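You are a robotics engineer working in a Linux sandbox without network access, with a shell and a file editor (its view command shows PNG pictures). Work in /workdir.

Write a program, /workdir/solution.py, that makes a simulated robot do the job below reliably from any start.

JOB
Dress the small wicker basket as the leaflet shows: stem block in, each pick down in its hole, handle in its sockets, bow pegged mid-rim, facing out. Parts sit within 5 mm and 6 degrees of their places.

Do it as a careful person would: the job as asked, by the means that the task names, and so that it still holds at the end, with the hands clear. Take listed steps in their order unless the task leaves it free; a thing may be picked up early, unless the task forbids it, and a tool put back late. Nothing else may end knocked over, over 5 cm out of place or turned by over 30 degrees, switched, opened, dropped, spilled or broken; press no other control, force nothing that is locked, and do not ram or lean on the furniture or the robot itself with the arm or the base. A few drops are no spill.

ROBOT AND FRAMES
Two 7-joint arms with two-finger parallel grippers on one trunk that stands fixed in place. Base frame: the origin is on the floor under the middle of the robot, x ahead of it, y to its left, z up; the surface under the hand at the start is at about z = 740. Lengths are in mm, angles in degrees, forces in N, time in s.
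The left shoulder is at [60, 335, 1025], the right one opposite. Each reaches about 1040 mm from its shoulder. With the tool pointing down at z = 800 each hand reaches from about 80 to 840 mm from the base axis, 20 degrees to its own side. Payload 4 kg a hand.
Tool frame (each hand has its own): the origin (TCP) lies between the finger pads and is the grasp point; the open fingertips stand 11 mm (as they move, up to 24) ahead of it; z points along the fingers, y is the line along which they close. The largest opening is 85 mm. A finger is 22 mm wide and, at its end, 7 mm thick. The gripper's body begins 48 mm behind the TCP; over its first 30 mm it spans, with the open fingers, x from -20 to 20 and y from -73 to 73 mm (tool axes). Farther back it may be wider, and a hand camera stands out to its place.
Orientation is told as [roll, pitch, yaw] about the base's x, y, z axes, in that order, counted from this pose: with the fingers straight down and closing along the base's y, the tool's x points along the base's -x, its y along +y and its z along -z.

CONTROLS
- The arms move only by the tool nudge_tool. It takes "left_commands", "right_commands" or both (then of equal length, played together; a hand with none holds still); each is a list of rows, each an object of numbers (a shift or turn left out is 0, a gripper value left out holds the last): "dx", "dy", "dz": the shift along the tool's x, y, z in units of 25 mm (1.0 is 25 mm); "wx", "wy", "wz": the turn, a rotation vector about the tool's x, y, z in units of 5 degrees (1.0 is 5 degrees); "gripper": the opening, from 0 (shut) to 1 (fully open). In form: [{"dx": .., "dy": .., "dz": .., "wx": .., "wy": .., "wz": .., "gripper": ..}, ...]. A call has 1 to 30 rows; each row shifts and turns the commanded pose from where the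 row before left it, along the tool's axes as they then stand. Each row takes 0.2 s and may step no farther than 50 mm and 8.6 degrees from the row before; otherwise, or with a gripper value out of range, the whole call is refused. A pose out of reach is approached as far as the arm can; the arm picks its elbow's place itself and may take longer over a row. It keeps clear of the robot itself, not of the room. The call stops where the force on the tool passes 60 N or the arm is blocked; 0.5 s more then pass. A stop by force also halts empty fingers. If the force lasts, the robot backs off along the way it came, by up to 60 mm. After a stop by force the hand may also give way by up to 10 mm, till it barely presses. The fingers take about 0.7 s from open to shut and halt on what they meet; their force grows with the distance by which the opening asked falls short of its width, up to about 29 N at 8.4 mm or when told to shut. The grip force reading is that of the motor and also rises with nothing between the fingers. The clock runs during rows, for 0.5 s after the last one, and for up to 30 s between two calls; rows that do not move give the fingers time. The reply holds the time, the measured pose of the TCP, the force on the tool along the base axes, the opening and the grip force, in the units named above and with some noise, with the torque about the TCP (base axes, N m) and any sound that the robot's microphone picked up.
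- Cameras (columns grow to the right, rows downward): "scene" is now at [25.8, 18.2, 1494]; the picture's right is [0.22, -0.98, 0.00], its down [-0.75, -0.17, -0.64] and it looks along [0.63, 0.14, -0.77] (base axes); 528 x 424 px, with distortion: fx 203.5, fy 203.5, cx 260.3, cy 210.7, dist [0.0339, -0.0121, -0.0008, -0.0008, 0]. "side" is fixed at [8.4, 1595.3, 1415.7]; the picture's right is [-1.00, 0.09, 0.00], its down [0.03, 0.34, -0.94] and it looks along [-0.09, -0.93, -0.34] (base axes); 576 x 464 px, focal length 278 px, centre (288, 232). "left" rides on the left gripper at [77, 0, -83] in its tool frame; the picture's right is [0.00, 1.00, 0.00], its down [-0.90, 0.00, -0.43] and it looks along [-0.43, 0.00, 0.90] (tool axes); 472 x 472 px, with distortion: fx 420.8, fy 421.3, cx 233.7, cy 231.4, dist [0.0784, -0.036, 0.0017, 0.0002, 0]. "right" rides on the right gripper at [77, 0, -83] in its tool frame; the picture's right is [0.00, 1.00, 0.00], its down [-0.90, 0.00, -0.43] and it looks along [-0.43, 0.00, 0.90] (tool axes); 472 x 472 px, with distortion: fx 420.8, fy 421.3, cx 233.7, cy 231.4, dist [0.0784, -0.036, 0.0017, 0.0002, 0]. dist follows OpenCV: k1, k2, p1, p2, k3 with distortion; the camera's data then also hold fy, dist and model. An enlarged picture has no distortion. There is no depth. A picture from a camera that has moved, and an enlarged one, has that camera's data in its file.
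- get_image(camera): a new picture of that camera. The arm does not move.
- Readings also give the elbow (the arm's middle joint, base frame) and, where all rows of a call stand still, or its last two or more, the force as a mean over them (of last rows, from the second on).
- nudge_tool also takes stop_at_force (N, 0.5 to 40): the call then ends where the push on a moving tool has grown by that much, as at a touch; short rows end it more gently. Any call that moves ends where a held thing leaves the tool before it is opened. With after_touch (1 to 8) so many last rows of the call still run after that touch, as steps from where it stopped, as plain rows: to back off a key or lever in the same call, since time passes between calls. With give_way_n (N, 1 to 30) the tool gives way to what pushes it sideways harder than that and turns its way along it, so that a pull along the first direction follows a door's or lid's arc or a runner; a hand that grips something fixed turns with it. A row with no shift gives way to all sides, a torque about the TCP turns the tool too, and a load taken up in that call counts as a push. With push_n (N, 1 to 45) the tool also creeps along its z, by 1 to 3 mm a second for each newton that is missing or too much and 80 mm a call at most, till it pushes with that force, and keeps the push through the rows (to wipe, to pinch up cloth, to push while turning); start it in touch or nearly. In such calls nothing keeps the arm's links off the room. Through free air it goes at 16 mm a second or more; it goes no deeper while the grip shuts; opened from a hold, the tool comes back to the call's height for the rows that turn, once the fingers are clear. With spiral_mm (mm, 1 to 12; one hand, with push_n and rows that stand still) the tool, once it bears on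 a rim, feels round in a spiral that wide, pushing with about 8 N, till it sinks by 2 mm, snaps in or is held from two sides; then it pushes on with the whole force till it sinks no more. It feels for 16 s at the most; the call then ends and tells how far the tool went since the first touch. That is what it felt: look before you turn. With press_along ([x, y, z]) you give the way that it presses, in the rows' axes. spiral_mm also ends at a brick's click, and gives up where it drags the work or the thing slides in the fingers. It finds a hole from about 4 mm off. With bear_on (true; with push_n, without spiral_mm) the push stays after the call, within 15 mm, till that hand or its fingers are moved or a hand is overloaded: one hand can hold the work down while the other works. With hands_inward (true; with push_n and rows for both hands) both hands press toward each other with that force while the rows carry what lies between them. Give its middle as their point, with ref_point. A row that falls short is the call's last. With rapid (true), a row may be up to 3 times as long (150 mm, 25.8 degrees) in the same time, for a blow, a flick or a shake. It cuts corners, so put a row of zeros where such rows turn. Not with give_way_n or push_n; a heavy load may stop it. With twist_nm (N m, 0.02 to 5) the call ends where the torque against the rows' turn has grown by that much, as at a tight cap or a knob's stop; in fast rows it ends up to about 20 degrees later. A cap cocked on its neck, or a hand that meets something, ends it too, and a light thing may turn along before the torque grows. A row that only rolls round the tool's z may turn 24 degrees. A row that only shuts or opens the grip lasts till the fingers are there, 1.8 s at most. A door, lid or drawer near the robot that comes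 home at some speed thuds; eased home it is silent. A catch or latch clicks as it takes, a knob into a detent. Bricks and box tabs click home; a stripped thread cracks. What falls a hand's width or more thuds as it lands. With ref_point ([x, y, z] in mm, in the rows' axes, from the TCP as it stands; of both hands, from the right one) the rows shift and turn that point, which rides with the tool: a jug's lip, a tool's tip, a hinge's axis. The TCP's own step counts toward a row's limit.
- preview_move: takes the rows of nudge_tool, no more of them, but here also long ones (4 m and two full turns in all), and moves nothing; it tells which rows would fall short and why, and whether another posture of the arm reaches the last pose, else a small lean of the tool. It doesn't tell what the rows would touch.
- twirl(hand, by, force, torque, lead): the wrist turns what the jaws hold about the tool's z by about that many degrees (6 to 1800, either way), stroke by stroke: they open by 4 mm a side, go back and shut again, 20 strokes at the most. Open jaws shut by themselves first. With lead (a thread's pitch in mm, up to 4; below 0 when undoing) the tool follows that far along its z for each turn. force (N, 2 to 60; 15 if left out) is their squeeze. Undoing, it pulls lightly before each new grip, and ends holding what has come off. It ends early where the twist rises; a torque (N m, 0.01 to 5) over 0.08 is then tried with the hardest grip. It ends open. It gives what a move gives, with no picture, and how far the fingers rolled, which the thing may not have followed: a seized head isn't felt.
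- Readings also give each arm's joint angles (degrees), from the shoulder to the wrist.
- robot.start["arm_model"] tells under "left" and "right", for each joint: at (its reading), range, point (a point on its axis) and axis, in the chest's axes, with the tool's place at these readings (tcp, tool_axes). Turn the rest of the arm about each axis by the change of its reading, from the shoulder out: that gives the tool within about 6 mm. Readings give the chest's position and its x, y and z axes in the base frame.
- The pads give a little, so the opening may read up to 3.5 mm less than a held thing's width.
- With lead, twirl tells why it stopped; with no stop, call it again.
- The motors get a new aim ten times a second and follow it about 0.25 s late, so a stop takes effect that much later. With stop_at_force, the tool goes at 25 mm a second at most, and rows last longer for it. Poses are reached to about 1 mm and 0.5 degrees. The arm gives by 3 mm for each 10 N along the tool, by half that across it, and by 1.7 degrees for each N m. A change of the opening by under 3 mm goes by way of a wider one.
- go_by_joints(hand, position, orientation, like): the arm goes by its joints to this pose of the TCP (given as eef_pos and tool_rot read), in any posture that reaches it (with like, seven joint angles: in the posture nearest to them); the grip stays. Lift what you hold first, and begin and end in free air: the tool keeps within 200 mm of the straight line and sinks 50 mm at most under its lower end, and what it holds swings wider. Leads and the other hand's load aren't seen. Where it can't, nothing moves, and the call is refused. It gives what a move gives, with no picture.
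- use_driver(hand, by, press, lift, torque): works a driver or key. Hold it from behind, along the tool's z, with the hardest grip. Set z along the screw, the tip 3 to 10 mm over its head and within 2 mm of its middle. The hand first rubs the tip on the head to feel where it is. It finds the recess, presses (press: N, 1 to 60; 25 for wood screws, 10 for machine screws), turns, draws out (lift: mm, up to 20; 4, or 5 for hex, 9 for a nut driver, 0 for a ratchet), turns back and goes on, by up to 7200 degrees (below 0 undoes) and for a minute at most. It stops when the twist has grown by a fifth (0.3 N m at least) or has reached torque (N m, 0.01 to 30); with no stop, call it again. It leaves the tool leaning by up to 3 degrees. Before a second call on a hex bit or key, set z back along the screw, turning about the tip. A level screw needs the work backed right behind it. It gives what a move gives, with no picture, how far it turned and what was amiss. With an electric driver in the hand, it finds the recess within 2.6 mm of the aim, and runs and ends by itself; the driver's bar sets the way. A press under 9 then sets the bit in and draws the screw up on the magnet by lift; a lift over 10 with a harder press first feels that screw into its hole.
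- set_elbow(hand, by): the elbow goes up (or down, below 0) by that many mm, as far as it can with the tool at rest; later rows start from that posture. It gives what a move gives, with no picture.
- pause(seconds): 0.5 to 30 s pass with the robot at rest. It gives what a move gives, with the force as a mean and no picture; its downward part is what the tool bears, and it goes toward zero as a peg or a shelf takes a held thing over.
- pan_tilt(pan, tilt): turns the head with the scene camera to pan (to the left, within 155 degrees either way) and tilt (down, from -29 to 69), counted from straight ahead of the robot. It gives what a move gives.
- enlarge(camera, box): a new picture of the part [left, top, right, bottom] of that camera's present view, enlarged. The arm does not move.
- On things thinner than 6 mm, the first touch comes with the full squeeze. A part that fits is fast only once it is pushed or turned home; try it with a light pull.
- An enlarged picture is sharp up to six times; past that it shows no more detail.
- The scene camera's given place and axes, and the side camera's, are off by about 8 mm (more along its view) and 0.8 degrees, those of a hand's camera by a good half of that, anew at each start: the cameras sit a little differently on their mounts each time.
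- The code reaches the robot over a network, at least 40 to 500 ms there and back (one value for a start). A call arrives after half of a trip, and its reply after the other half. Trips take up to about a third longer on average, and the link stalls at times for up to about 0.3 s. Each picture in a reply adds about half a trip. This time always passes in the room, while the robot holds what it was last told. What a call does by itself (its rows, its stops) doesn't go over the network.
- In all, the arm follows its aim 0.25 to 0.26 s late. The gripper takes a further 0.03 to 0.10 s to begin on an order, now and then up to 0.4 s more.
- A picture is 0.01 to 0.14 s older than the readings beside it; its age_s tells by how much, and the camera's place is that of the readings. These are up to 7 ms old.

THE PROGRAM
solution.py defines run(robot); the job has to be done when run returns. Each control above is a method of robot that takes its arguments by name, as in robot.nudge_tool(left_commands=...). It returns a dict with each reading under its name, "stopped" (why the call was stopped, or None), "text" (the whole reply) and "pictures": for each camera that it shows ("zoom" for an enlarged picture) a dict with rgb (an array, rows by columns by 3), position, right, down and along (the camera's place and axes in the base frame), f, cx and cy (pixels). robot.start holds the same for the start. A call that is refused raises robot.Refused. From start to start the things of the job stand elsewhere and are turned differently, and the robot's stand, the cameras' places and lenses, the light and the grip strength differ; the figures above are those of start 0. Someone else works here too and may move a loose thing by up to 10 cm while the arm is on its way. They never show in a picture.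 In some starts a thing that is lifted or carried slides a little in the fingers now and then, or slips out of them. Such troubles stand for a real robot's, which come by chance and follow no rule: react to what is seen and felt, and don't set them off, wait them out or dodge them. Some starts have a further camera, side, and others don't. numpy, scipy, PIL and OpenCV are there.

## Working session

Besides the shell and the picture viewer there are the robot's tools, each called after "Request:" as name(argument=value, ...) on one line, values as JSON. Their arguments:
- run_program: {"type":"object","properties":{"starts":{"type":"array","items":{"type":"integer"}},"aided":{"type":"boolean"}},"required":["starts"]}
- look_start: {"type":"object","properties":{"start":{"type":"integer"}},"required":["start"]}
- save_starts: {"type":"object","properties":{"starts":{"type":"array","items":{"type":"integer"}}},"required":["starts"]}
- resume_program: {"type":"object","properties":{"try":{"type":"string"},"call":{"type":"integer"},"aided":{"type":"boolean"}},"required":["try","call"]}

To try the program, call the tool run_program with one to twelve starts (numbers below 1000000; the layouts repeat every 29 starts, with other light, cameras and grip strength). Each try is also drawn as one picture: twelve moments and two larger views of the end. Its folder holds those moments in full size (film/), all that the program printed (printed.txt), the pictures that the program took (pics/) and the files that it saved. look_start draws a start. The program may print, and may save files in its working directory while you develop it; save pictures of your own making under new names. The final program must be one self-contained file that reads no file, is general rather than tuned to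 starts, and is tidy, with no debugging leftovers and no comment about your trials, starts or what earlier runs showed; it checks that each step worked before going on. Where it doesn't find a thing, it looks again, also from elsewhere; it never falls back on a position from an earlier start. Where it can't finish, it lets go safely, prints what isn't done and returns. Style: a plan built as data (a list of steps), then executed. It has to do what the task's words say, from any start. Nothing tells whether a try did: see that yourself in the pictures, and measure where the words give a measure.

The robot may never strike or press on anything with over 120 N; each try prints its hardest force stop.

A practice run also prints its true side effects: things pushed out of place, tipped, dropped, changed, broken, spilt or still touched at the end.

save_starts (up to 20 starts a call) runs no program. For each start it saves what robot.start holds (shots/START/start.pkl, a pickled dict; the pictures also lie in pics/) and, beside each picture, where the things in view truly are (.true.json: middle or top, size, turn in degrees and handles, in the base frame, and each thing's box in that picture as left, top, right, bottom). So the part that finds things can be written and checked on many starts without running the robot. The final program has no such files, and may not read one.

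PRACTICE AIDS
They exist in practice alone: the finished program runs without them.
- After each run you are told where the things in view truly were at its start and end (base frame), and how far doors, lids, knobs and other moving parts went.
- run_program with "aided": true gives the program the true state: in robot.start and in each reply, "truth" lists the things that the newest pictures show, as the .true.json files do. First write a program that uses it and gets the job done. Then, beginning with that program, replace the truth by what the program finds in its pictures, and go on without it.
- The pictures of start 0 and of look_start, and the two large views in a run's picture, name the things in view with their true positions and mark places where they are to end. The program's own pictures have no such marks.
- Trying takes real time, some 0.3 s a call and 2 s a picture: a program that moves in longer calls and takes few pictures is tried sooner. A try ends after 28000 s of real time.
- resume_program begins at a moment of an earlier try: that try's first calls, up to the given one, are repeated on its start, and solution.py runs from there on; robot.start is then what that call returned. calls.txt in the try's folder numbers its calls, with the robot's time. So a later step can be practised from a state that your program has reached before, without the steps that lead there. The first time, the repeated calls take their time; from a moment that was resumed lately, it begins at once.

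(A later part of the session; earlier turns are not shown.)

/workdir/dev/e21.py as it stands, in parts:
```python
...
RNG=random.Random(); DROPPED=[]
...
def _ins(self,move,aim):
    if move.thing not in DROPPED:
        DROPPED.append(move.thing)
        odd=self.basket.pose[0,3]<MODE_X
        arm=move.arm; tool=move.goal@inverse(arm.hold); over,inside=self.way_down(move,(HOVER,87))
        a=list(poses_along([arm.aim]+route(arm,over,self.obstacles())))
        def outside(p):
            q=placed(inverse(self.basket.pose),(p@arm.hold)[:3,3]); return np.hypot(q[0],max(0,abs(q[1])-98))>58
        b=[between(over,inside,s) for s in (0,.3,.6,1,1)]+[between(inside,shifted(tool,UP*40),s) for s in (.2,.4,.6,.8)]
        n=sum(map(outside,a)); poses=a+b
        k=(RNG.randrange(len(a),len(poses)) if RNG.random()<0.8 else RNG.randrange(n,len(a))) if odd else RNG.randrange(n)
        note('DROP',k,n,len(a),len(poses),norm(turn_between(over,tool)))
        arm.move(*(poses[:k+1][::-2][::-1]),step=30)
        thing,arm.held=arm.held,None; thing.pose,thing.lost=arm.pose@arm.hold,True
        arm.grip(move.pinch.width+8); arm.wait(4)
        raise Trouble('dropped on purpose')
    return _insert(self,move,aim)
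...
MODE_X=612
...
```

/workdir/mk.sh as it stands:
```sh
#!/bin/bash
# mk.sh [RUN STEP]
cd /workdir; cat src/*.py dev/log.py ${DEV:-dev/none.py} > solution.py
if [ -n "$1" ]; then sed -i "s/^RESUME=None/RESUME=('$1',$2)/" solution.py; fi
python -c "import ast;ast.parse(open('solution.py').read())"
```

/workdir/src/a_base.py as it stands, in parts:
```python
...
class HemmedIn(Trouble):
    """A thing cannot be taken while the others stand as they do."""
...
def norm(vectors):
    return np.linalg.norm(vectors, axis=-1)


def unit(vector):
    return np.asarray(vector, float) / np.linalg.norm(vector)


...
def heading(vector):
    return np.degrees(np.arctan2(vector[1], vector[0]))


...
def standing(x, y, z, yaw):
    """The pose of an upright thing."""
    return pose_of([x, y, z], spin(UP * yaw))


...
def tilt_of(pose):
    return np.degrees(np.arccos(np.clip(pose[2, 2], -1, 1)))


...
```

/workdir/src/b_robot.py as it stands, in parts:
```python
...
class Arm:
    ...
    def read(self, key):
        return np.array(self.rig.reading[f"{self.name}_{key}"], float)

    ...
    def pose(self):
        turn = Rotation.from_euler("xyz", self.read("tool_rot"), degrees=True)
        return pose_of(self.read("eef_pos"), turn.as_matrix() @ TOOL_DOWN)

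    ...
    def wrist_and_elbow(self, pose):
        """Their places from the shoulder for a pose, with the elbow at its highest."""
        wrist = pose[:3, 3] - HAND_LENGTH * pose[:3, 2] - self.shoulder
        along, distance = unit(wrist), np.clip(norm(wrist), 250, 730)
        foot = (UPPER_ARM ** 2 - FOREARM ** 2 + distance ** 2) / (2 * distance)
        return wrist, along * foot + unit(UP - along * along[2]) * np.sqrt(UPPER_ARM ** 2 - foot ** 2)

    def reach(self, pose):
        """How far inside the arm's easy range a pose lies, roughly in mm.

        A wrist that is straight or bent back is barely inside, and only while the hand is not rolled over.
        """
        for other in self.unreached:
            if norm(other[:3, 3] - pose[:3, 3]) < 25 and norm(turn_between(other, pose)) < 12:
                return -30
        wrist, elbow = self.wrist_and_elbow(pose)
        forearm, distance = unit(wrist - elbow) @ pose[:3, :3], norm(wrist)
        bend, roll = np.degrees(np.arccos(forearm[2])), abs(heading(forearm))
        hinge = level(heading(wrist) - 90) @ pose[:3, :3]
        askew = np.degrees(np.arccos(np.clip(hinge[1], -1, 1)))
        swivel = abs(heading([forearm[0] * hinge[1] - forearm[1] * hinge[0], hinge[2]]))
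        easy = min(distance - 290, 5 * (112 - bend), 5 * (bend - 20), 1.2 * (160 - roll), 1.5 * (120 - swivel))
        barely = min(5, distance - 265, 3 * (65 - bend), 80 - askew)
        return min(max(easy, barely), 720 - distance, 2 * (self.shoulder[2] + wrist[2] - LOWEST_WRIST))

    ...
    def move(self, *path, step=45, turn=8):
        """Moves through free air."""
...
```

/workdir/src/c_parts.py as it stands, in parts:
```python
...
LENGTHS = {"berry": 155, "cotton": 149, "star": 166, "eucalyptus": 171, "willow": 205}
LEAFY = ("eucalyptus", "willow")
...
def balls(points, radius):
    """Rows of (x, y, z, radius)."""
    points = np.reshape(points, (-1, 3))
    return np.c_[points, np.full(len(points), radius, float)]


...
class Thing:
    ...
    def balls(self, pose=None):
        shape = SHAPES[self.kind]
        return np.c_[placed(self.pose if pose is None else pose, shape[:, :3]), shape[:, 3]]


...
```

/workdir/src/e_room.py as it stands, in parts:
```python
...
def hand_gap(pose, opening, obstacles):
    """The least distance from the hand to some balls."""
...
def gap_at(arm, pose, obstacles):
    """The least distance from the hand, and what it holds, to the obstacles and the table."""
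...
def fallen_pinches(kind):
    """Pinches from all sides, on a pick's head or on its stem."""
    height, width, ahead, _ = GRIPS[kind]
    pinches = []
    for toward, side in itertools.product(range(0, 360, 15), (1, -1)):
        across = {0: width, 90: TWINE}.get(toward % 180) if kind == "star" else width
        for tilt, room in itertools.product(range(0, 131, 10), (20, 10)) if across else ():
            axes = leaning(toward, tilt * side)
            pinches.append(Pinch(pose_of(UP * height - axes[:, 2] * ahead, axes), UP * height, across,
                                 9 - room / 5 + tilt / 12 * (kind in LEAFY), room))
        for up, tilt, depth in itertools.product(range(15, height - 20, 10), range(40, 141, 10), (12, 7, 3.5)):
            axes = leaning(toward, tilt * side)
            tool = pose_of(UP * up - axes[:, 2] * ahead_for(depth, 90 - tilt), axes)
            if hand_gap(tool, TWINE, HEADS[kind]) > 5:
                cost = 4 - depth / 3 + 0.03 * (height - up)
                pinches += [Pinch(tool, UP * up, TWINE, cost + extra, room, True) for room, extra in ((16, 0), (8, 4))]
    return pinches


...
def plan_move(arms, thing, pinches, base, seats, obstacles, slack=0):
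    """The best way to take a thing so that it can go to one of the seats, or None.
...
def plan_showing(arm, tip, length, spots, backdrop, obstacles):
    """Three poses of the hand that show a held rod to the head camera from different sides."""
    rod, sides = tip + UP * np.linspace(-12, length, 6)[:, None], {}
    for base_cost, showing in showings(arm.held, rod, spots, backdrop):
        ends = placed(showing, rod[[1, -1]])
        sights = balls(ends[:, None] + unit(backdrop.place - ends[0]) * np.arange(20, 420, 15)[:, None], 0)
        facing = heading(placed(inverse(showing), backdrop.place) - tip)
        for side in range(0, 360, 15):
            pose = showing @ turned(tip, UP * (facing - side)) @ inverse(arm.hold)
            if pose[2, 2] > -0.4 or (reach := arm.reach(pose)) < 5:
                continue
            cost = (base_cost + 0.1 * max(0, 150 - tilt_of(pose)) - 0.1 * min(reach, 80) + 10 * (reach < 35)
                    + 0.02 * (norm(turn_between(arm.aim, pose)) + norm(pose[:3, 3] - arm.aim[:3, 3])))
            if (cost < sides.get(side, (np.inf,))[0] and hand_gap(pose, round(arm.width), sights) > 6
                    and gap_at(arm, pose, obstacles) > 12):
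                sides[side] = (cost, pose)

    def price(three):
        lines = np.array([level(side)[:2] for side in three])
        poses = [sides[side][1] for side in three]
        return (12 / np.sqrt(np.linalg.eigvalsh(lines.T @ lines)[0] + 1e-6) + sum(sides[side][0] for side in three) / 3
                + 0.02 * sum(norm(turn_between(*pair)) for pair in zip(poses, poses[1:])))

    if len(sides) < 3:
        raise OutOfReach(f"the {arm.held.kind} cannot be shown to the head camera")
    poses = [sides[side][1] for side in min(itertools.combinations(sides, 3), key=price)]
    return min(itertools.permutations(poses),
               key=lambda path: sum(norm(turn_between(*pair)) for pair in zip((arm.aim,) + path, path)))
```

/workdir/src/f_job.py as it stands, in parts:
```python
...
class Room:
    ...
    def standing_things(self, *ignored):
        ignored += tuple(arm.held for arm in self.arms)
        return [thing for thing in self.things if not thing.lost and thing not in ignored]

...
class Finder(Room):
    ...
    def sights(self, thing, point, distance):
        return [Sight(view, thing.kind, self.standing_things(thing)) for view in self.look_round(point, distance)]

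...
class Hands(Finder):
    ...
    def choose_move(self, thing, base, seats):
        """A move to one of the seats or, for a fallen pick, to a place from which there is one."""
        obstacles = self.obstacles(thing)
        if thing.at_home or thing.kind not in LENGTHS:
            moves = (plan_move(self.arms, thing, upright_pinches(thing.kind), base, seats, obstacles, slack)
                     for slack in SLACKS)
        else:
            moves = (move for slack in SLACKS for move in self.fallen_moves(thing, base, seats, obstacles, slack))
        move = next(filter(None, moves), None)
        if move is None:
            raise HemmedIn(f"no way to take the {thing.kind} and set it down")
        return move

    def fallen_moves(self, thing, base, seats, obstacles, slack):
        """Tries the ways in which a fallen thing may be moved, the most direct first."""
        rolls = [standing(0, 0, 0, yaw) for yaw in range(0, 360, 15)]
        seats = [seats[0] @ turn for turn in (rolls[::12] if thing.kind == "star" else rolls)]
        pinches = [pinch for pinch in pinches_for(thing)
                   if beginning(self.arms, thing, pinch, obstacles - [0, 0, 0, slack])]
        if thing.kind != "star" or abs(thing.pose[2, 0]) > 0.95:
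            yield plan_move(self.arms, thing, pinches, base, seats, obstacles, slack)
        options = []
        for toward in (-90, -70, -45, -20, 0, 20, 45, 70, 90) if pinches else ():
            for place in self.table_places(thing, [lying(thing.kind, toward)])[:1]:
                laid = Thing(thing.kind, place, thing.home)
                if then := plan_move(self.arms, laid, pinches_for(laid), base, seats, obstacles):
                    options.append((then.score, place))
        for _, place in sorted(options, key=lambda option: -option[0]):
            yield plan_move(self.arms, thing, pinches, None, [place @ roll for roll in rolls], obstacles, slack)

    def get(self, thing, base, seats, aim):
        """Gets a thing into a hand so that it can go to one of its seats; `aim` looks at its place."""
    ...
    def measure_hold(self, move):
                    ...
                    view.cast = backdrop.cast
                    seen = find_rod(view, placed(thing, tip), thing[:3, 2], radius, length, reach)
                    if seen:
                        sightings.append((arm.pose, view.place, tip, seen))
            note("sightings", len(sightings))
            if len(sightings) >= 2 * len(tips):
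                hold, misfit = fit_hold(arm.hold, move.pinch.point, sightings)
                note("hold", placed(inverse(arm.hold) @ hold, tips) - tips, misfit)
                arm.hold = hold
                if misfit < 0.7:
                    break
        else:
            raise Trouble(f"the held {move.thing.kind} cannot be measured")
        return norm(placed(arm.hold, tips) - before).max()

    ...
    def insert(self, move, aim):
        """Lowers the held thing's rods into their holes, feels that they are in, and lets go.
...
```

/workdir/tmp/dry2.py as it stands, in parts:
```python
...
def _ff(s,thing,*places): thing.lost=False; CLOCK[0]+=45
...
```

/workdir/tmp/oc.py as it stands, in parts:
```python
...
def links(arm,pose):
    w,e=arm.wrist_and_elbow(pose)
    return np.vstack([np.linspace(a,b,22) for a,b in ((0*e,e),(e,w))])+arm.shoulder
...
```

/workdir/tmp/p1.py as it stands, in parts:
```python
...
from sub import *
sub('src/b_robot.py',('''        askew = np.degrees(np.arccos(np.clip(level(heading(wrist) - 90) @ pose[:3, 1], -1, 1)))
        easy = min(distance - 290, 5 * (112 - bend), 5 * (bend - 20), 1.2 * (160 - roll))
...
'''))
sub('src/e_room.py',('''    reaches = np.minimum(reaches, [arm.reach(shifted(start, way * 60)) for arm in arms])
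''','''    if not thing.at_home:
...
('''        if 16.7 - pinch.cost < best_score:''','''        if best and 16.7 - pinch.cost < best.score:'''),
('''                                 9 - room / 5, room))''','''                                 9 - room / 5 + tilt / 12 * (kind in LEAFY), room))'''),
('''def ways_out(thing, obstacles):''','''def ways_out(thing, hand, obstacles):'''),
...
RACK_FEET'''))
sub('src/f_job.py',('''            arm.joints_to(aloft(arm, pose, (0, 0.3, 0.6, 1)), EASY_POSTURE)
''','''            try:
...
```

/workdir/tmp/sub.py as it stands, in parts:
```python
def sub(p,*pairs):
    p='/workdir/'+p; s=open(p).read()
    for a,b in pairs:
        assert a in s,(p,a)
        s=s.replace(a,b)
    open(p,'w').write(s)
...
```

View /workdir/tmp/a.png

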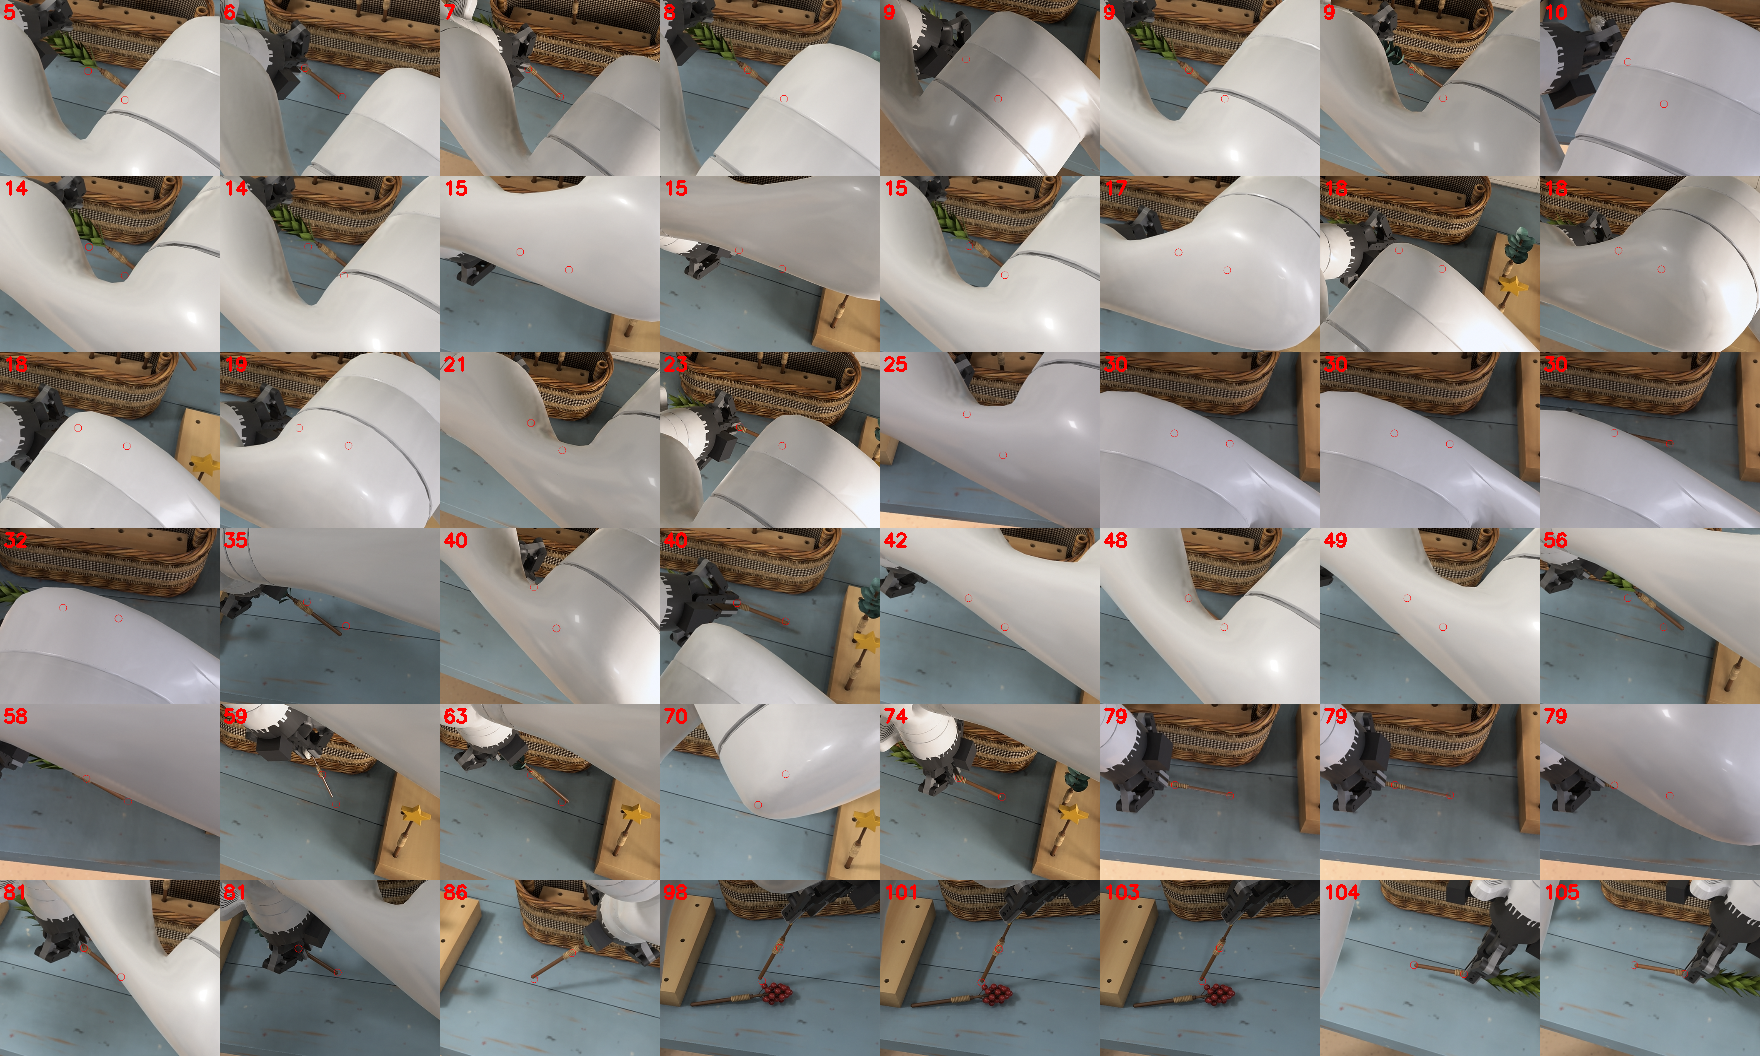

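```bash
cd /workdir && grep -h " hold " runs/0[23]*/out.txt | awk '{print $NF}' | sort -n | tr '\n' ' ' ; echo; grep -h -A2 " hold " runs/02*/out.txt runs/03[0-5]*/out.txt | grep " hold " | awk '$NF>0.7' | head -20
python - <<'EOF'
import sys; sys.path.insert(0,'/workdir/tmp')
from sub import *
sub('src/b_robot.py',('''    def reach(self, pose):
''','''    def links(self, pose):
        """Points along the upper arm and the forearm for a pose."""
        wrist, elbow = self.wrist_and_elbow(pose)
        return self.shoulder + np.vstack([np.linspace(np.zeros(3), elbow, 20), np.linspace(elbow, wrist, 15)])

    def reach(self, pose):
'''))
sub('src/e_room.py',('''        sights = balls(ends[:, None] + unit(backdrop.place - ends[0]) * np.arange(20, 420, 15)[:, None], 0)
''','''        sights = balls(np.linspace(ends, backdrop.place, 55)[1:], 0)
'''),('''            cost = (base_cost + 0.1 * max(0, 150 - tilt_of(pose)) - 0.1 * min(reach, 80) + 10 * (reach < 35)
''','''            past_arm = cdist(arm.links(pose), sights[:, :3]).min()
            cost = (base_cost + 0.1 * max(0, 150 - tilt_of(pose)) - 0.1 * min(reach, 80) + 10 * (reach < 35)
                    + 0.3 * max(0, 130 - past_arm)
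'''),('''            if (cost < sides.get(side, (np.inf,))[0] and hand_gap(pose, round(arm.width), sights) > 6
                    and gap_at(arm, pose, obstacles) > 12):''','''            if (cost < sides.get(side, (np.inf,))[0] and past_arm > 80
                    and hand_gap(pose, round(arm.width), sights) > 6 and gap_at(arm, pose, obstacles) > 12):'''))
EOF
cat tmp/dry3.py
```

```text
0.01 0.03 0.03 0.03 0.04 0.04 0.05 0.05 0.05 0.06 0.06 0.06 0.06 0.07 0.07 0.07 0.07 0.07 0.07 0.08 0.08 0.08 0.08 0.09 0.09 0.09 0.09 0.09 0.09 0.10 0.10 0.10 0.10 0.10 0.10 0.10 0.11 0.11 0.11 0.11 0.11 0.11 0.11 0.11 0.11 0.12 0.12 0.12 0.12 0.12 0.12 0.12 0.12 0.12 0.12 0.13 0.13 0.14 0.14 0.14 0.14 0.14 0.14 0.14 0.14 0.14 0.15 0.15 0.15 0.15 0.15 0.15 0.16 0.16 0.16 0.16 0.17 0.17 0.17 0.18 0.18 0.19 0.19 0.19 0.19 0.19 0.19 0.20 0.20 0.20 0.20 0.20 0.21 0.21 0.22 0.22 0.23 0.23 0.25 0.26 0.27 0.28 0.30 0.32 0.33 0.34 0.37 0.38 0.47 0.48 0.52 0.53 0.59 0.61 0.61 0.66 0.83 0.99 1.47 1.49 1.81 1.86 1.89 2.09 2.57 2.86 3.16 3.27 3.39 3.77 3.85 3.99 4.17 4.80 4.85 4.94 7.15 7.59 12.21 
 712 hold 3 [[-1.  -7.3  1.5]] [-3.8 -0.   0. ] 1.47
 545 hold 3 [[ 0.3 -7.4  6.6]] [-0.8 -0.3 -0. ] 1.89
 342 hold 3 [[24.1 -4.3  8.6]] [ 0.6 -6.   0. ] 4.80
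 967 hold [[-30.5 -11.4   2.3] [-30.2   1.3   5.1]] 7.59
 867 hold [[ 2.5  9.3  2.5] [ 2.6 10.5 -4.2]] 1.81
 224 hold [[-22.9 -29.9   9.7]] 2.09
 212 hold [[-14.9 -24.7   5.5]] 0.99
1414 hold [[ 10.1 -11.9  19.1]] 2.57
1464 hold [[ 5.9  4.5 -6. ]] 1.49
2592 hold [[-17.6 -46.6  32. ]] 3.85
2606 hold [[  8.6  -8.3 -13.4]] 0.83
 873 hold [[-0.2 -9.6 11.9]] 4.94
 885 hold [[-0.7 16.3 -2.1]] 2.86
# hard falls: resting against things, on racks; now or deferred
exec(open("/workdir/tmp/dry2.py").read().rsplit("if __name__",1)[0])
def finish(j,number):
    for k in PICK_ORDER:
        if k in j.picks: continue
        goal=j.block.pose@pose_of(BLOCK_HOLES[k]-UP*HOLE_DEPTH)
        p=min([t for t in j.things if t.kind==LEAFLET[k] and t not in j.picks.values()],key=lambda t:norm(t.pose[:3,3]-goal[:3,3]))
        j.picks[k]=p; p.pose=goal; p.support=j.block; j.planted.add(k)
def hard(R):
    n,k=int(R.integers(29)),int(R.integers(12)); j,number,p=scene(n,k); obs=j.obstacles(p)
    while 1:
        a=R.uniform(0,1)**1.5; start=p.pose[:3,3]*(1-a)+a*j.basket.pose[:3,3]
        h=R.uniform(-180,180); turn=lying(p.kind,h); z=TABLE+(5 if p.kind=='star' else 3); mode=R.choice(['table','rack','lean'],p=[.7,.1,.2])
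        if mode=='rack': z+=40
        if mode=='lean':
            up=R.uniform(-22,30); turn=spin(UP*h)@spin([0,up-90,0])
        pose=pose_of(at_height(start+R.normal(0,35,3),z),turn@spin(UP*(R.choice([0,180]) if p.kind=='star' else R.uniform(0,360))))
        if mode=='lean': pose[2,3]+=TABLE-lowest(p.balls(pose))
        b=p.balls(pose); g=ball_gap(b,obs); q=placed(inverse(j.basket.pose),b[:,:3])
        if np.hypot(q[:,0],(abs(q[:,1])-98).clip(0)).min()<50: continue
        if -1<g<(6 if mode=='table' else 2) and b[:,0].min()>j.edge-20 and b[-1,0]>j.edge+10: break
    p.pose=pose; p.support=None; p.lost=True
    return j,number,p,f"{n} {p.kind} {number} {mode} {(placed(pose,UP*100)-j.basket.pose[:3,3])[:2].round()} tip {h:.0f}"
if __name__=='__main__':
    R=np.random.default_rng(int(sys.argv[1])); ok=[0,0]
    for i in range(int(sys.argv[2])):
        j,number,p,label=hard(R); pose=p.pose
        if attempt(j,number,f'#{i} '+label): ok[0]+=1; continue
        for a in j.arms: a.held=None; setpose(a,a.rest)
        p.pose=pose; p.lost=True; p.foiled=(); finish(j,number); ok[1]+=attempt(j,number,'   later')
    print('ok',ok)
```

```bash
cd /workdir && python - <<'EOF'
import sys; sys.path.insert(0,'/workdir/tmp')
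from sub import *
sub('src/e_room.py',('''                                 9 - room / 5 + tilt / 12 * (kind in LEAFY), room))''','''                                 9 - room / 5, room))'''))
sub('src/f_job.py',('''                arm.hold = hold
                if misfit < 0.7:''','''                if misfit < 3:
                    arm.hold = hold
                if misfit < 0.7:'''),
('''        else:
            moves = (move for slack''','''        elif any(other.kind in LENGTHS and other.at_home and norm(thing.balls()[:, :2] - other.pose[:2, 3]).min() < 26
                 for other in self.standing_things(thing)):
            raise HemmedIn(f"the {thing.kind} lies under the heads of others")
        else:
            moves = (move for slack'''))
EOF
grep -n LEAFY src/*.py; (timeout 570 python tmp/dry3.py 2 22 > tmp/d3a.txt 2>&1 &) ; timeout 560 python tmp/dry.py miss 0 1 6 8 9 14 24 > tmp/d1.txt 2>&1; cut -c1-60 tmp/d1.txt; grep -o "\['!!.*" tmp/d1.txt | cut -c1-300; cut -c1-220 tmp/d3a.txt
```

```text
src/c_parts.py:18:LEAFY = ("eucalyptus", "willow")
0 28s cpu 747s [623. 144.] l-90/0/30 l-40/10/0 l-80/25/0 l-7
1 34s cpu 763s [655. 114.] l-90/5/32 l-10/15/0 l-70/25/0 l-6
6 27s cpu 769s [666. 147.] l90/25/42 l-50/25/0 r70/45/0 l-60
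8 26s cpu 826s [733. 115.] l-90/15/36 l-50/35/0 r60/45/0 l-6
9 26s cpu 777s [549.  57.] l-90/0/30 l-100/10/0 r60/15/0 l-9
14 33s cpu 759s [569.  90.] l-90/0/30 l-60/10/0 l-70/20/0 l-
24 31s cpu 766s [535.  55.] l-90/0/30 l-100/10/0 l-60/10/0 l
#0 24 willow 4 table [ -24. -290.] tip 101 ok 3s cpu r:tilt70/at180/drop0/block show lean [50, 50, 25] sides [180, 150, 75] turn 177 tool [26, 22, 45]  loose 0
#1 13 willow 3 table [  33. -225.] tip 128 ok 4s cpu r:tilt60/at85/drop0/block show lean [50, 50, 50] sides [15, 0, -75] turn 144 tool [15, 10, 16]  loose 0
#2 2 eucalyptus 0 table [-11. 189.] tip -132 ok 4s cpu l:tilt60/at149/drop0/block show lean [50, 50, 50] sides [120, 60, 180] turn 224 tool [12, 33, 10]  loose 0
   SLOW 5s right eucalyptus lay_down [522. 199. 841.] tilt 39 to 15 cam 102 wrist 558 bend 32 roll -6 gap 15 -> [529. 131. 828.] tilt 5 to 20 cam 20 wrist 649 bend 63 roll -27 gap 0
#3 22 eucalyptus 0 table [-81.  35.] tip 96 ok 49s cpu r:tilt80/at85/drop0/None l:tilt60/at149/drop0/block show lean [25, 50, 50] sides [75, 15, -45] turn 181 tool [40, 10, 15]  loose 1
#4 0 eucalyptus 5 table [-108.   21.] tip -56 ok 3s cpu r:tilt70/at149/drop0/block show lean [25, 25, 80] sides [90, 120, -165] turn 196 tool [48, 47, 11]  loose 0
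#5 27 willow 2 table [-134.  -64.] tip 31 ok 7s cpu l:tilt60/at85/drop0/block show lean [80, 50, 50] sides [-90, -165, 180] turn 176 tool [26, 11, 19]  loose 0
#6 4 cotton 10 rack [ -81. -242.] tip -162 FAIL the cotton lies under the heads of others 0s cpu loose 0
   later ok 14s cpu r:tilt60/at95/drop0/block show lean [50, 50, 50] sides [165, 180, -90] turn 158 tool [29, 17, 15]  loose 0
#7 22 willow 3 table [ 101. -319.] tip 153 ok 3s cpu r:tilt70/at85/drop9/block show lean [80, 50, 50] sides [-45, -120, -135] turn 172 tool [16, 21, 26]  loose 0
   SLOW 10s left None travel [436. 158. 823.] tilt 31 to 71 cam 175 wrist 465 bend 56 roll -112 gap 20 -> [ 340.  500. 1150.] tilt 10 to 0 cam 0 wrist 513 bend 84 roll -36 gap 20
```

```bash
cd /workdir && cat src/d_vision2.py; ls dev; cut -c1-150 tmp/d3a.txt | tail -22
```

```text
# ---------------------------------------------------------------- finding what has fallen

# Warmth and greenness, the latter counted from the picture's median.
SURFACE_TONES = {"willow": (0.92, 0.46), "eucalyptus": (0.1, 0.15), "star": (1.35, 0.22), "berry": (1.25, -0.5),
                 "cotton": (0.36, -0.02), "paint": (0.0, 0.0), "wood": (0.85, 0.02), "wicker": (1.25, -0.03)}


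class Sight:
    """What a hand camera's view shows of a lost thing, between the things that are known."""

    def __init__(self, view, kind, known):
        self.view = view
        self.tones = view.tones_of(cv2.GaussianBlur(view.rgb.astype(np.float32), (0, 0), 0.8))
        self.tones[..., 1] -= np.median(self.tones[..., 1])
        if kind in LENGTHS:
            off = {name: norm((self.tones[..., :2] - tone) * [1, 3]) for name, tone in SURFACE_TONES.items()}
            own = off.pop(kind)
            self.colour = np.clip(0.5 + (np.min(list(off.values()), 0) - own) / 0.12, 0, 1)
            light = self.tones[..., 2] - np.median(self.tones[..., 2])
            if kind == "cotton":
                self.colour *= np.clip((light + 0.65) / 0.3, 0, 1)
            self.head = cv2.GaussianBlur(self.colour * (self.tuft(light) if kind == "cotton" else 1), (0, 0), 3)

        self.depth = np.full(view.rgb.shape[:2], 9e3, np.float32)
        solids = np.vstack([thing.balls() for thing in known])
        self.cover(solids, 1.5, 1)
        for thing in known:
            if thing.kind == kind:
                self.cover(thing.balls()[-len(HEADS[kind]):], 7, 0)
        rows, columns = view.size[::-1]
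        self.depth[int(0.65 * rows):, np.abs(np.arange(columns) / columns - 0.5) > 0.23] = 0

    def tuft(self, light):
        """1 where something small is lighter than what is round it, as cotton is and paper is not."""
        light = cv2.dilate(light, np.ones((5, 5), np.uint8))
        around = cv2.morphologyEx(light, cv2.MORPH_OPEN, np.ones((55, 55), np.uint8))
        paper = cv2.blur(self.colour * (light > -0.1), (95, 95))
        return np.clip((light - around - 0.1) / 0.2, 0, 1) * np.clip((0.32 - paper) / 0.1, 0, 1)

    def cover(self, solids, grow, share):
        """Notes how far the view reaches where these balls are seen: by this share of their depth."""
        depths = (solids[:, :3] - self.view.place) @ self.view.axes[:, 2]
        radii = (solids[:, 3] + grow) * self.view.focal[0] / depths
        pixels = np.rint(self.view.project(solids[:, :3])).clip(-999, 1999).astype(int)
        for index in np.argsort(-depths)[:np.sum(depths > 50)]:
            cv2.circle(self.depth, pixels[index].tolist(), int(radii[index]), depths[index] * share, -1)

    def read(self, image, pixels):
        columns, rows = np.moveaxis(np.rint(pixels).clip(0, self.view.size - 1).astype(int), -1, 0)
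        return image[rows, columns]

    def locate(self, points):
        """The points' pixels, their depths, and whether nothing known hides them."""
        pixels, depths = self.view.project(points), (points - self.view.place) @ self.view.axes[:, 2]
        inside = np.all((pixels > 2) & (pixels < self.view.size - 3), -1)
        return pixels, depths, inside & (depths > 50) & (depths < self.read(self.depth, pixels))

    def heads(self, points):
        """The evidence, above or below 0, that a pick's head is at each point."""
        pixels, _, seen = self.locate(points)
        return seen * (self.read(self.head, pixels) - 0.45)

    def rods(self, points, radius):
        """The evidence that a brown rod runs through each of a line's points."""
        pixels, depths, seen = self.locate(points)
        aside = np.gradient(pixels, axis=-2)[..., ::-1] * [1, -1]
        aside *= ((radius + 3.5) * self.view.focal[0] / depths.clip(50) / (norm(aside) + 1e-6))[..., None]
        middle, left, right = (self.read(self.tones, pixels + aside * sign) for sign in (0, 1, -1))
        ridge = np.sqrt(np.sum((middle - left) * (middle - right) * [1, 4, 0.8], -1).clip(0))
        return seen * (np.tanh(ridge / 0.4) * np.clip((middle[..., 0] - 0.3) / 0.25, 0, 1) - 0.35)


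def star_face():
    """Points all over the star's face."""
    arms = [level(angle)[[2, 1, 0]] * radius for angle in range(0, 360, 72) for radius in (7, 13)]
    return np.array(arms) + UP * (LENGTHS["star"] - 19)


# The points of a thing at which its head shows, and those along its rod, with the rod's radius.
HEAD_DEPTHS = {"willow": (8, 84), "eucalyptus": (8, 58), "berry": (8, 34), "cotton": (7, 27)}
HEAD_MARKS = {"star": star_face(), **{kind: UP * (LENGTHS[kind] - np.linspace(*depths, 8))[:, None]
                                      for kind, depths in HEAD_DEPTHS.items()}}
ROD_MARKS = {"handle": (handle_line(), 7),
             **{kind: (UP * np.arange(2, marks[:, 2].min() - 12, 7)[:, None], STEM / 2)
                for kind, marks in HEAD_MARKS.items()}}


def at_poses(poses, points):
    return points @ poses[:, :3, :3].transpose(0, 2, 1) + poses[:, None, :3, 3]


def evidence(sights, kind, poses):
    """For each of many poses, how well the views show a thing there; 0 is no evidence."""
    line, radius = ROD_MARKS[kind]
    scores = [sight.rods(at_poses(poses, line), radius).mean(1) for sight in sights]
    if kind in HEAD_MARKS:
        scores += [sight.heads(at_poses(poses, HEAD_MARKS[kind])).mean(1) for sight in sights]
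    return np.sum(scores, 0) / len(sights)


def is_at(sights, kind, pose):
    """Whether the views show a thing at this very pose."""
    if kind not in HEAD_MARKS:
        return evidence(sights, kind, pose[None])[0] > 0.15
    shares = []
    for sight in sights:
        pixels, _, seen = sight.locate(placed(pose, HEAD_MARKS[kind]))
        if seen.mean() > 0.5:
            shares.append(sight.read(sight.colour, pixels)[seen].mean())
    note("is_at", np.array(shares) * 10)
    return len(shares) > 1 and np.mean(shares) > 0.7


def likeness(sights, kind, poses, obstacles):
    """The evidence for poses, less what tells against a thing's lying so: it would sink in or float."""
    shape = SHAPES[kind]
    points = at_poses(poses, shape[:, :3])
    distances, nearest = KDTree(obstacles[:, :3]).query(points, distance_upper_bound=70)
    gaps = np.minimum(distances - np.r_[obstacles[:, 3], 0][nearest], points[..., 2] - TABLE) - shape[:, 3]
    sunk = (-gaps - 0.5 * shape[:, 3]).clip(0).mean(1)
    lower = shape[:, 2] < 0.42 * shape[:, 2].max()
    afloat = (gaps[:, lower].min(1) - 2).clip(0, 50) + (gaps[:, ~lower].min(1) - 2).clip(0, 50)
    return evidence(sights, kind, poses) - 0.08 * sunk - 0.008 * afloat


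def polish(sights, kind, pose, obstacles):
    """The pose nearby that the views bear out best, and its likeness."""
    random, middle = np.random.default_rng(0), SHAPES[kind][:, :3].mean(0)
    mean, spread = np.zeros(6), np.diag([4, 4, 6, 3, 3, 30 if kind == "star" else 3]) ** 2.0

    def posed(values):
        turns = spin(values[:, 3:])
        changes = np.tile(np.eye(4), (len(values), 1, 1))
        changes[:, :3, :3], changes[:, :3, 3] = turns, values[:, :3] + middle - turns @ middle
        return pose @ changes

    for _ in range(10):
        values = random.multivariate_normal(mean, spread, 300)
        best = values[np.argsort(-likeness(sights, kind, posed(values), obstacles))[:30]]
        mean, spread = best.mean(0), 0.7 * np.cov(best.T) + 0.3 * spread
    return likeness(sights, kind, posed(mean[None]), obstacles)[0], posed(mean[None])[0]


def head_places(sights, middle, count):
    """The places round a point where the views agree best on a pick's head."""
    cells = np.stack(np.meshgrid(*(np.arange(-300, 301, 6) + middle[:2, None]), TABLE + np.arange(8, 225, 6)), -1)
    votes = ndimage.uniform_filter(np.sum([sight.heads(cells) for sight in sights], 0), 3)
    for _ in range(count):
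        place = cells[np.unravel_index(votes.argmax(), votes.shape)]
        if votes.max() > 0.35:
            yield place
        votes[norm(cells - place) < 28] = 0


@cache
def all_directions(count=5000):
    """Axes whose z points evenly to all sides; x is as near to straight up as it can be."""
    rises = np.degrees(np.arcsin(np.linspace(-1, 1, count)))
    return Rotation.from_euler("ZY", np.c_[np.arange(count) * 137.508, rises - 90], degrees=True).as_matrix()


def find_pick(sights, kind, middle, obstacles):
    """The likeness and the pose of a pick that may lie anyhow round a point."""
    found = [(0.0, None)]
    for place in head_places(sights, middle, 6):
        poses = np.tile(np.eye(4), (len(all_directions()), 1, 1))
        poses[:, :3, :3] = all_directions()
        poses[:, :3, 3] = place - all_directions() @ HEAD_MARKS[kind].mean(0)
        poses = poses[poses[:, 2, 3] > TABLE - 8]
        scores = likeness(sights, kind, poses, obstacles)
        for _ in range(2):
            pose = poses[scores.argmax()]
            found.append(polish(sights, kind, pose, obstacles))
            scores[poses[:, :3, 2] @ pose[:3, 2] > 0.97] = -1
    score, pose = max(found, key=lambda option: option[0])
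    if score > 0 and (kind != "star" or abs(pose[2, 0]) > 0.85):
        pose = pose @ standing(0, 0, 0, heading(pose[2, :2]))
    return score, pose
e1.py
e10.py
e11.py
e12.py
e13.py
e14.py
e15.py
e16.py
e17.py
e18.py
e19.py
e2.py
e20.py
e21.py
e3.py
e4.py
e5.py
e6.py
e7.py
e8.py
e9.py
lib0.py
log.py
none.py
#0 24 willow 4 table [ -24. -290.] tip 101 ok 3s cpu r:tilt70/at180/drop0/block show lean [50, 50, 25] sides [180, 150, 75] turn 177 tool [26, 22, 45]
#1 13 willow 3 table [  33. -225.] tip 128 ok 4s cpu r:tilt60/at85/drop0/block show lean [50, 50, 50] sides [15, 0, -75] turn 144 tool [15, 10, 16]  l
#2 2 eucalyptus 0 table [-11. 189.] tip -132 ok 4s cpu l:tilt60/at149/drop0/block show lean [50, 50, 50] sides [120, 60, 180] turn 224 tool [12, 33, 1
   SLOW 5s right eucalyptus lay_down [522. 199. 841.] tilt 39 to 15 cam 102 wrist 558 bend 32 roll -6 gap 15 -> [529. 131. 828.] tilt 5 to 20 cam 20 w
#3 22 eucalyptus 0 table [-81.  35.] tip 96 ok 49s cpu r:tilt80/at85/drop0/None l:tilt60/at149/drop0/block show lean [25, 50, 50] sides [75, 15, -45] 
#4 0 eucalyptus 5 table [-108.   21.] tip -56 ok 3s cpu r:tilt70/at149/drop0/block show lean [25, 25, 80] sides [90, 120, -165] turn 196 tool [48, 47,
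#5 27 willow 2 table [-134.  -64.] tip 31 ok 7s cpu l:tilt60/at85/drop0/block show lean [80, 50, 50] sides [-90, -165, 180] turn 176 tool [26, 11, 19]
#6 4 cotton 10 rack [ -81. -242.] tip -162 FAIL the cotton lies under the heads of others 0s cpu loose 0
   later ok 14s cpu r:tilt60/at95/drop0/block show lean [50, 50, 50] sides [165, 180, -90] turn 158 tool [29, 17, 15]  loose 0
#7 22 willow 3 table [ 101. -319.] tip 153 ok 3s cpu r:tilt70/at85/drop9/block show lean [80, 50, 50] sides [-45, -120, -135] turn 172 tool [16, 21, 2
   SLOW 10s left None travel [436. 158. 823.] tilt 31 to 71 cam 175 wrist 465 bend 56 roll -112 gap 20 -> [ 340.  500. 1150.] tilt 10 to 0 cam 0 wrist
#8 16 star 8 rack [  7. 253.] tip -168 FAIL the star does not come to lie so that it can be set in 120s cpu l:tilt80/at105/drop12/None r:tilt70/at105/
```

```bash
cd /workdir && sleep 120; tail -n +13 tmp/d3a.txt | cut -c1-260; cat tmp/dry2.py
```

```text
   SLOW 10s left None travel [436. 158. 823.] tilt 31 to 71 cam 175 wrist 465 bend 56 roll -112 gap 20 -> [ 340.  500. 1150.] tilt 10 to 0 cam 0 wrist 513 bend 84 roll -36 gap 20
   later FAIL the star does not come to lie so that it can be set in 110s cpu l:tilt80/at105/drop12/None r:tilt70/at105/drop0/None by joints left [-37. r:tilt70/at105/drop0/None r:tilt70/at105/drop0/None loose 3
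#9 20 willow 1 rack [-106.  290.] tip -78 FAIL the willow lies under the heads of others 0s cpu loose 0
# dry recovery of fallen picks: random table poses / recorded ones
exec(open('/workdir/tmp/dry.py').read().split("if __name__=='__main__':")[0])
def _ff(s,thing,*places): thing.lost=False; CLOCK[0]+=45
Dry.find_fallen=_ff
def scene(n,k):
    j=Dry(Fake(n)); j.setup(n); j.block.pose=j.basket.pose@BLOCK_SEAT; j.block.support=j.basket
    for number in PICK_ORDER[:k+1]:
        goal=j.block.pose@pose_of(BLOCK_HOLES[number]-UP*HOLE_DEPTH)
        p=min([t for t in j.things if t.kind==LEAFLET[number] and t not in j.picks.values()],key=lambda t:norm(t.pose[:3,3]-goal[:3,3]))
        j.picks[number]=p
        if number!=PICK_ORDER[k]: p.pose=goal; p.support=j.block; j.planted.add(number)
    return j,PICK_ORDER[k],p
def attempt(j,number,label):
    NOTES.clear(); CLOCK[0]=0; t=time.time(); res='ok'
    try: j.plant(number)
    except Trouble as e: res='FAIL '+str(e)
    out=[]
    for x in NOTES:
        w=x.split()
        if w[0]=='take': out.append(f"{w[2][0]}:tilt{w[6]}/at{w[8]}/drop{w[10]}/{w[12]}")
        if w[0]=='show': out.append('show '+x[x.index('lean'):x.index('reach')])
        if w[0] in('!!reach','by'): out.append(x[:20])
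    print(label,res,'%.0fs cpu'%(time.time()-t),*out,'loose',sum('loosened' in x for x in NOTES),flush=True)
    return res=='ok'
if __name__=='__main__':
    R=np.random.default_rng(int(sys.argv[1])); ok=0
    for i in range(int(sys.argv[2])):
        n,k=int(R.integers(29)),int(R.integers(12)); j,number,p=scene(n,k); obs=j.obstacles(p)
        while 1:
            a=R.uniform(0,1); start=p.pose[:3,3]*(1-a)+a*j.basket.pose[:3,3] if R.random()<0.7 else placed(j.basket.pose,[-135,R.uniform(-90,90),0])
            h=R.uniform(-180,180); pose=pose_of(at_height(start+R.normal(0,30,3),0),lying(p.kind,h)@spin(UP*(R.choice([0,180]) if p.kind=='star' else R.uniform(0,360))))
            pose[2,3]=TABLE+(5 if p.kind=='star' else 3); b=p.balls(pose)
            if ball_gap(b,obs)>0 and b[:,0].min()>j.edge-20 and b[-1,0]>j.edge+10: break
        p.pose=pose; p.support=None; p.lost=True
        ok+=attempt(j,number,f"{n} {p.kind} {number} {(placed(pose,UP*100)-j.basket.pose[:3,3])[:2].round()} tip {h:.0f} gap {ball_gap(b,obs):.0f}")
    print('ok',ok)
```

```bash
cd /workdir && pkill -f dry3.py; python - <<'EOF'
import sys; sys.path.insert(0,'/workdir/tmp')
from sub import *
sub('src/f_job.py',('''        for _, place in sorted(options, key=lambda option: -option[0]):
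            yield plan_move(self.arms, thing, pinches, None, [place @ roll for roll in rolls], obstacles, slack)
''','''        rolls = [roll for roll in rolls if thing.kind != "star" or abs(roll[0, 0]) > 0.6]
        for _, place in sorted(options, key=lambda option: -option[0]):
            yield plan_move(self.arms, thing, pinches, None, [place @ roll for roll in rolls], obstacles, slack)
'''))
sub('src/c_parts.py',('''LEAFY = ("eucalyptus", "willow")
''',''))
sub('tmp/dry2.py',('''def _ff(s,thing,*places): thing.lost=False; CLOCK[0]+=45''','''def _ff(s,thing,*places):
    thing.lost=False; CLOCK[0]+=45
    if thing.kind in LENGTHS and abs(thing.pose[2,2])<0.2 and thing.pose[2,3]<750: thing.pose=thing.pose@standing(0,0,0,heading(thing.pose[2,:2]))'''))
s=open('/workdir/dev/e21.py').read()
s=s.replace("odd=self.basket.pose[0,3]<MODE_X","odd=RNG.random()<0.3").replace("if move.thing not in DROPPED:","if move.thing not in DROPPED and move.thing.kind in LENGTHS:")
open('/workdir/dev/e22.py','w').write(s)
EOF
(timeout 400 python tmp/dry3.py 5 14 > tmp/d3a.txt 2>&1 &) ; timeout 400 python tmp/dry3.py 6 14 > tmp/d3b.txt 2>&1; cut -c1-170 tmp/d3a.txt tmp/d3b.txt | sed 's/show lean.*//'
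```

```text
#0 19 berry 11 table [-96.  51.] tip -66 ok 7s cpu r:tilt50/at85/drop0/block 
#1 1 willow 4 table [-133.   12.] tip -36 ok 8s cpu r:tilt60/at180/drop0/block 
   SLOW 12s right willow lay_down [780.  28. 841.] tilt 14 to 22 cam 22 wrist 739 bend 77 roll -6 gap 9 -> [420. 106. 825.] tilt 14 to -180 cam -180 wrist 629 bend 73 rol
   SLOW 17s right willow lay_down [ 338.    5. 1190.] tilt 16 to 136 cam 142 wrist 639 bend 103 roll 98 gap 20 -> [420. 106. 825.] tilt 14 to -180 cam -180 wrist 629 bend
#2 4 willow 2 table [  70. -134.] tip -158 FAIL no free way for the right hand 51s cpu r:tilt100/at180/drop0/None !!reach -19 right [7 by joints right [ 14 !!reach -39 ri
   later ok 49s cpu r:tilt100/at180/drop0/None !!reach -19 right [7 !!reach -16 right [4 r:tilt50/at180/drop0/block 
#3 21 willow 1 table [126. 299.] tip -158 ok 28s cpu l:tilt100/at75/drop0/None r:tilt60/at85/drop0/block 
#4 9 willow 3 lean [  50. -216.] tip 148 ok 42s cpu r:tilt100/at180/drop0/None r:tilt50/at180/drop0/block 
#5 0 willow 2 table [-84. -53.] tip -57 ok 3s cpu r:tilt50/at85/drop0/block 
   SLOW 8s right None approach [ 559.  -28. 1023.] tilt 25 to 7 cam 7 wrist 547 bend 50 roll -40 gap 20 -> [ 556. -131.  832.] tilt 24 to 96 cam -84 wrist 523 bend 50 rol
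#6 2 berry 11 table [ -49. -132.] tip 96 ok 16s cpu r:tilt60/at138/drop6/block 
#7 14 cotton 7 table [-197.  130.] tip 106 ok 7s cpu r:tilt60/at95/drop0/block 
#8 22 eucalyptus 0 rack [-101.   -6.] tip 63 ok 9s cpu l:tilt40/at149/drop0/block 
#0 12 cotton 7 table [-91. 164.] tip -88 ok 8s cpu l:tilt60/at95/drop0/block 
#1 18 eucalyptus 0 table [-147.  181.] tip -12 ok 6s cpu r:tilt50/at65/drop12/block 
#2 2 willow 3 rack [-147. -177.] tip 1 ok 13s cpu l:tilt50/at180/drop0/block 
#3 15 cotton 10 table [  38. -222.] tip 130 ok 7s cpu r:tilt60/at95/drop0/block 
#4 7 willow 2 table [-128. -142.] tip 5 ok 9s cpu r:tilt50/at85/drop0/block 
   SLOW 10s left None approach [ 340.  500. 1150.] tilt 10 to 0 cam 0 wrist 513 bend 84 roll -36 gap 20 -> [616. 378. 826.] tilt 42 to -114 cam 146 wrist 684 bend 99 roll
#5 18 berry 6 lean [ 26. 157.] tip 160 ok 81s cpu l:tilt70/at55/drop0/None l:tilt60/at138/drop0/block 
#6 3 willow 1 lean [ 50. 210.] tip -135 ok 6s cpu l:tilt60/at85/drop0/block 
#7 10 star 9 table [ -16. -163.] tip 136 ok 25s cpu l:tilt140/at15/drop6/None l:tilt60/at105/drop0/block 
   SLOW 7s right cotton measure_hold [532. 133. 851.] tilt 14 to 10 cam 54 wrist 616 bend 52 roll -3 gap 20 -> [554.  25. 806.] tilt 29 to 134 cam -102 wrist 651 bend 76 
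#8 21 cotton 7 table [-147.  134.] tip -52 ok 17s cpu r:tilt60/at95/drop0/block 
#9 9 willow 1 rack [-61. 363.] tip -63 FAIL the willow lies under the heads of others 0s cpu loose 0
   SLOW 5s left willow measure_hold [450. 499. 884.] tilt 47 to -74 cam 131 wrist 508 bend 76 roll 53 gap 2 -> [493. 232. 894.] tilt 29 to -177 cam 89 wrist 606 bend 91 r
   SLOW 4s left willow measure_hold [450. 499. 884.] tilt 47 to -74 cam 131 wrist 508 bend 76 roll 53 gap 2 -> [ 376.  468. 1190.] tilt 47 to -74 cam 131 wrist 574 bend 1
   later FAIL the left hand has no room to turn 19s cpu l:tilt40/at180/drop0/block 
#10 27 star 8 table [-128.  152.] tip -15 ok 3s cpu r:tilt60/at65/drop24/block 
#11 17 berry 11 rack [-185. -192.] tip -63 FAIL the berry lies under the heads of others 0s cpu loose 0
   later ok 14s cpu r:tilt50/at85/drop3/block 
#12 16 willow 3 table [-134. -169.] tip 16 ok 3s cpu r:tilt60/at85/drop0/block 
#13 15 cotton 10 rack [-172. -127.] tip -61 ok 14s cpu l:tilt60/at95/drop0/block 
ok [12, 1]
```

```bash
cd /workdir && pgrep -af dry3; tail -n 6 tmp/d3a.txt | cut -c1-170; DEV=dev/e22.py ./mk.sh && python -c "import ast;ast.parse(open('solution.py').read())" && tail -n 45 solution.py | head -20
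```

```text
#10 25 cotton 10 table [ -98. -136.] tip 56 ok 7s cpu r:tilt60/at95/drop0/block show lean [80, 80, 50] sides [75, 105, 0] turn 205 tool [20, 35, 18]  loose 0
#11 25 star 8 rack [  2. 340.] tip -123 ok 30s cpu l:tilt120/at115/drop6/None r:tilt50/at105/drop0/block show lean [25, 50, 50] sides [-75, -30, 30] turn 182 tool [28, 6,
#12 15 berry 6 lean [-218.  359.] tip -81 ok 10s cpu l:tilt60/at85/drop15/block show lean [80, 50, 50] sides [135, 105, 45] turn 115 tool [39, 11, 37]  loose 0
   SLOW 13s left None approach [ 524.  126. 1023.] tilt 25 to -6 cam -6 wrist 477 bend 44 roll 33 gap 20 -> [376. 383. 872.] tilt 24 to -53 cam 111 wrist 310 bend 36 roll
#13 27 cotton 7 rack [-176.  279.] tip -65 ok 21s cpu l:tilt60/at132/drop0/block show lean [50, 50, 50] sides [135, -180, -105] turn 213 tool [23, 11, 17]  loose 2
ok [13, 1]
        T=[t for e in LOG[a:] for t in e['truth'] or [] if name in t['name'] and all(norm(k-t['centre'])>9 for k in mids)][-1:]
        est=placed(thing.pose,UP*LENGTHS.get(thing.kind,0)/2)
        note('FALLEN',thing.kind,'from',last[:3,3],[(t['centre'],t['tilt'],t['yaw']) for t in T],'est',not thing.lost and (est,round(tilt_of(thing.pose))),'pics',a)
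        pickle.dump(dict(kind=thing.kind,last=last,truth=T,first=a,end=len(LOG),things=[(t.kind,t.pose) for t in self.standing_things(thing)]),open(f'fall{FALLS[0]:02}.pkl','wb'))
Finder.find_fallen=_find

# drops every pick once, on purpose; odd start numbers: over the basket, even ones: on the way
import random
RNG=random.Random(); DROPPED=[]
TIME_LIMIT=2700; SEARCH_PLACES=SEARCH_PLACES[1:2]
PLAN[:]=PLAN[:8+12+13]
_co=carry_out
def carry_out(job,name,action,arguments=(),attempts=4):
    ok=_co(job,name,action,arguments,attempts)
    if not ok and action is Job.plant:
        p=job.picks[arguments[0]]; note('GAVEUP',p.kind)
        if p.pose[2,3]<830 and not job.holding(): p.lost=False
    return ok
_insert=Hands.insert
def _ins(self,move,aim):
```

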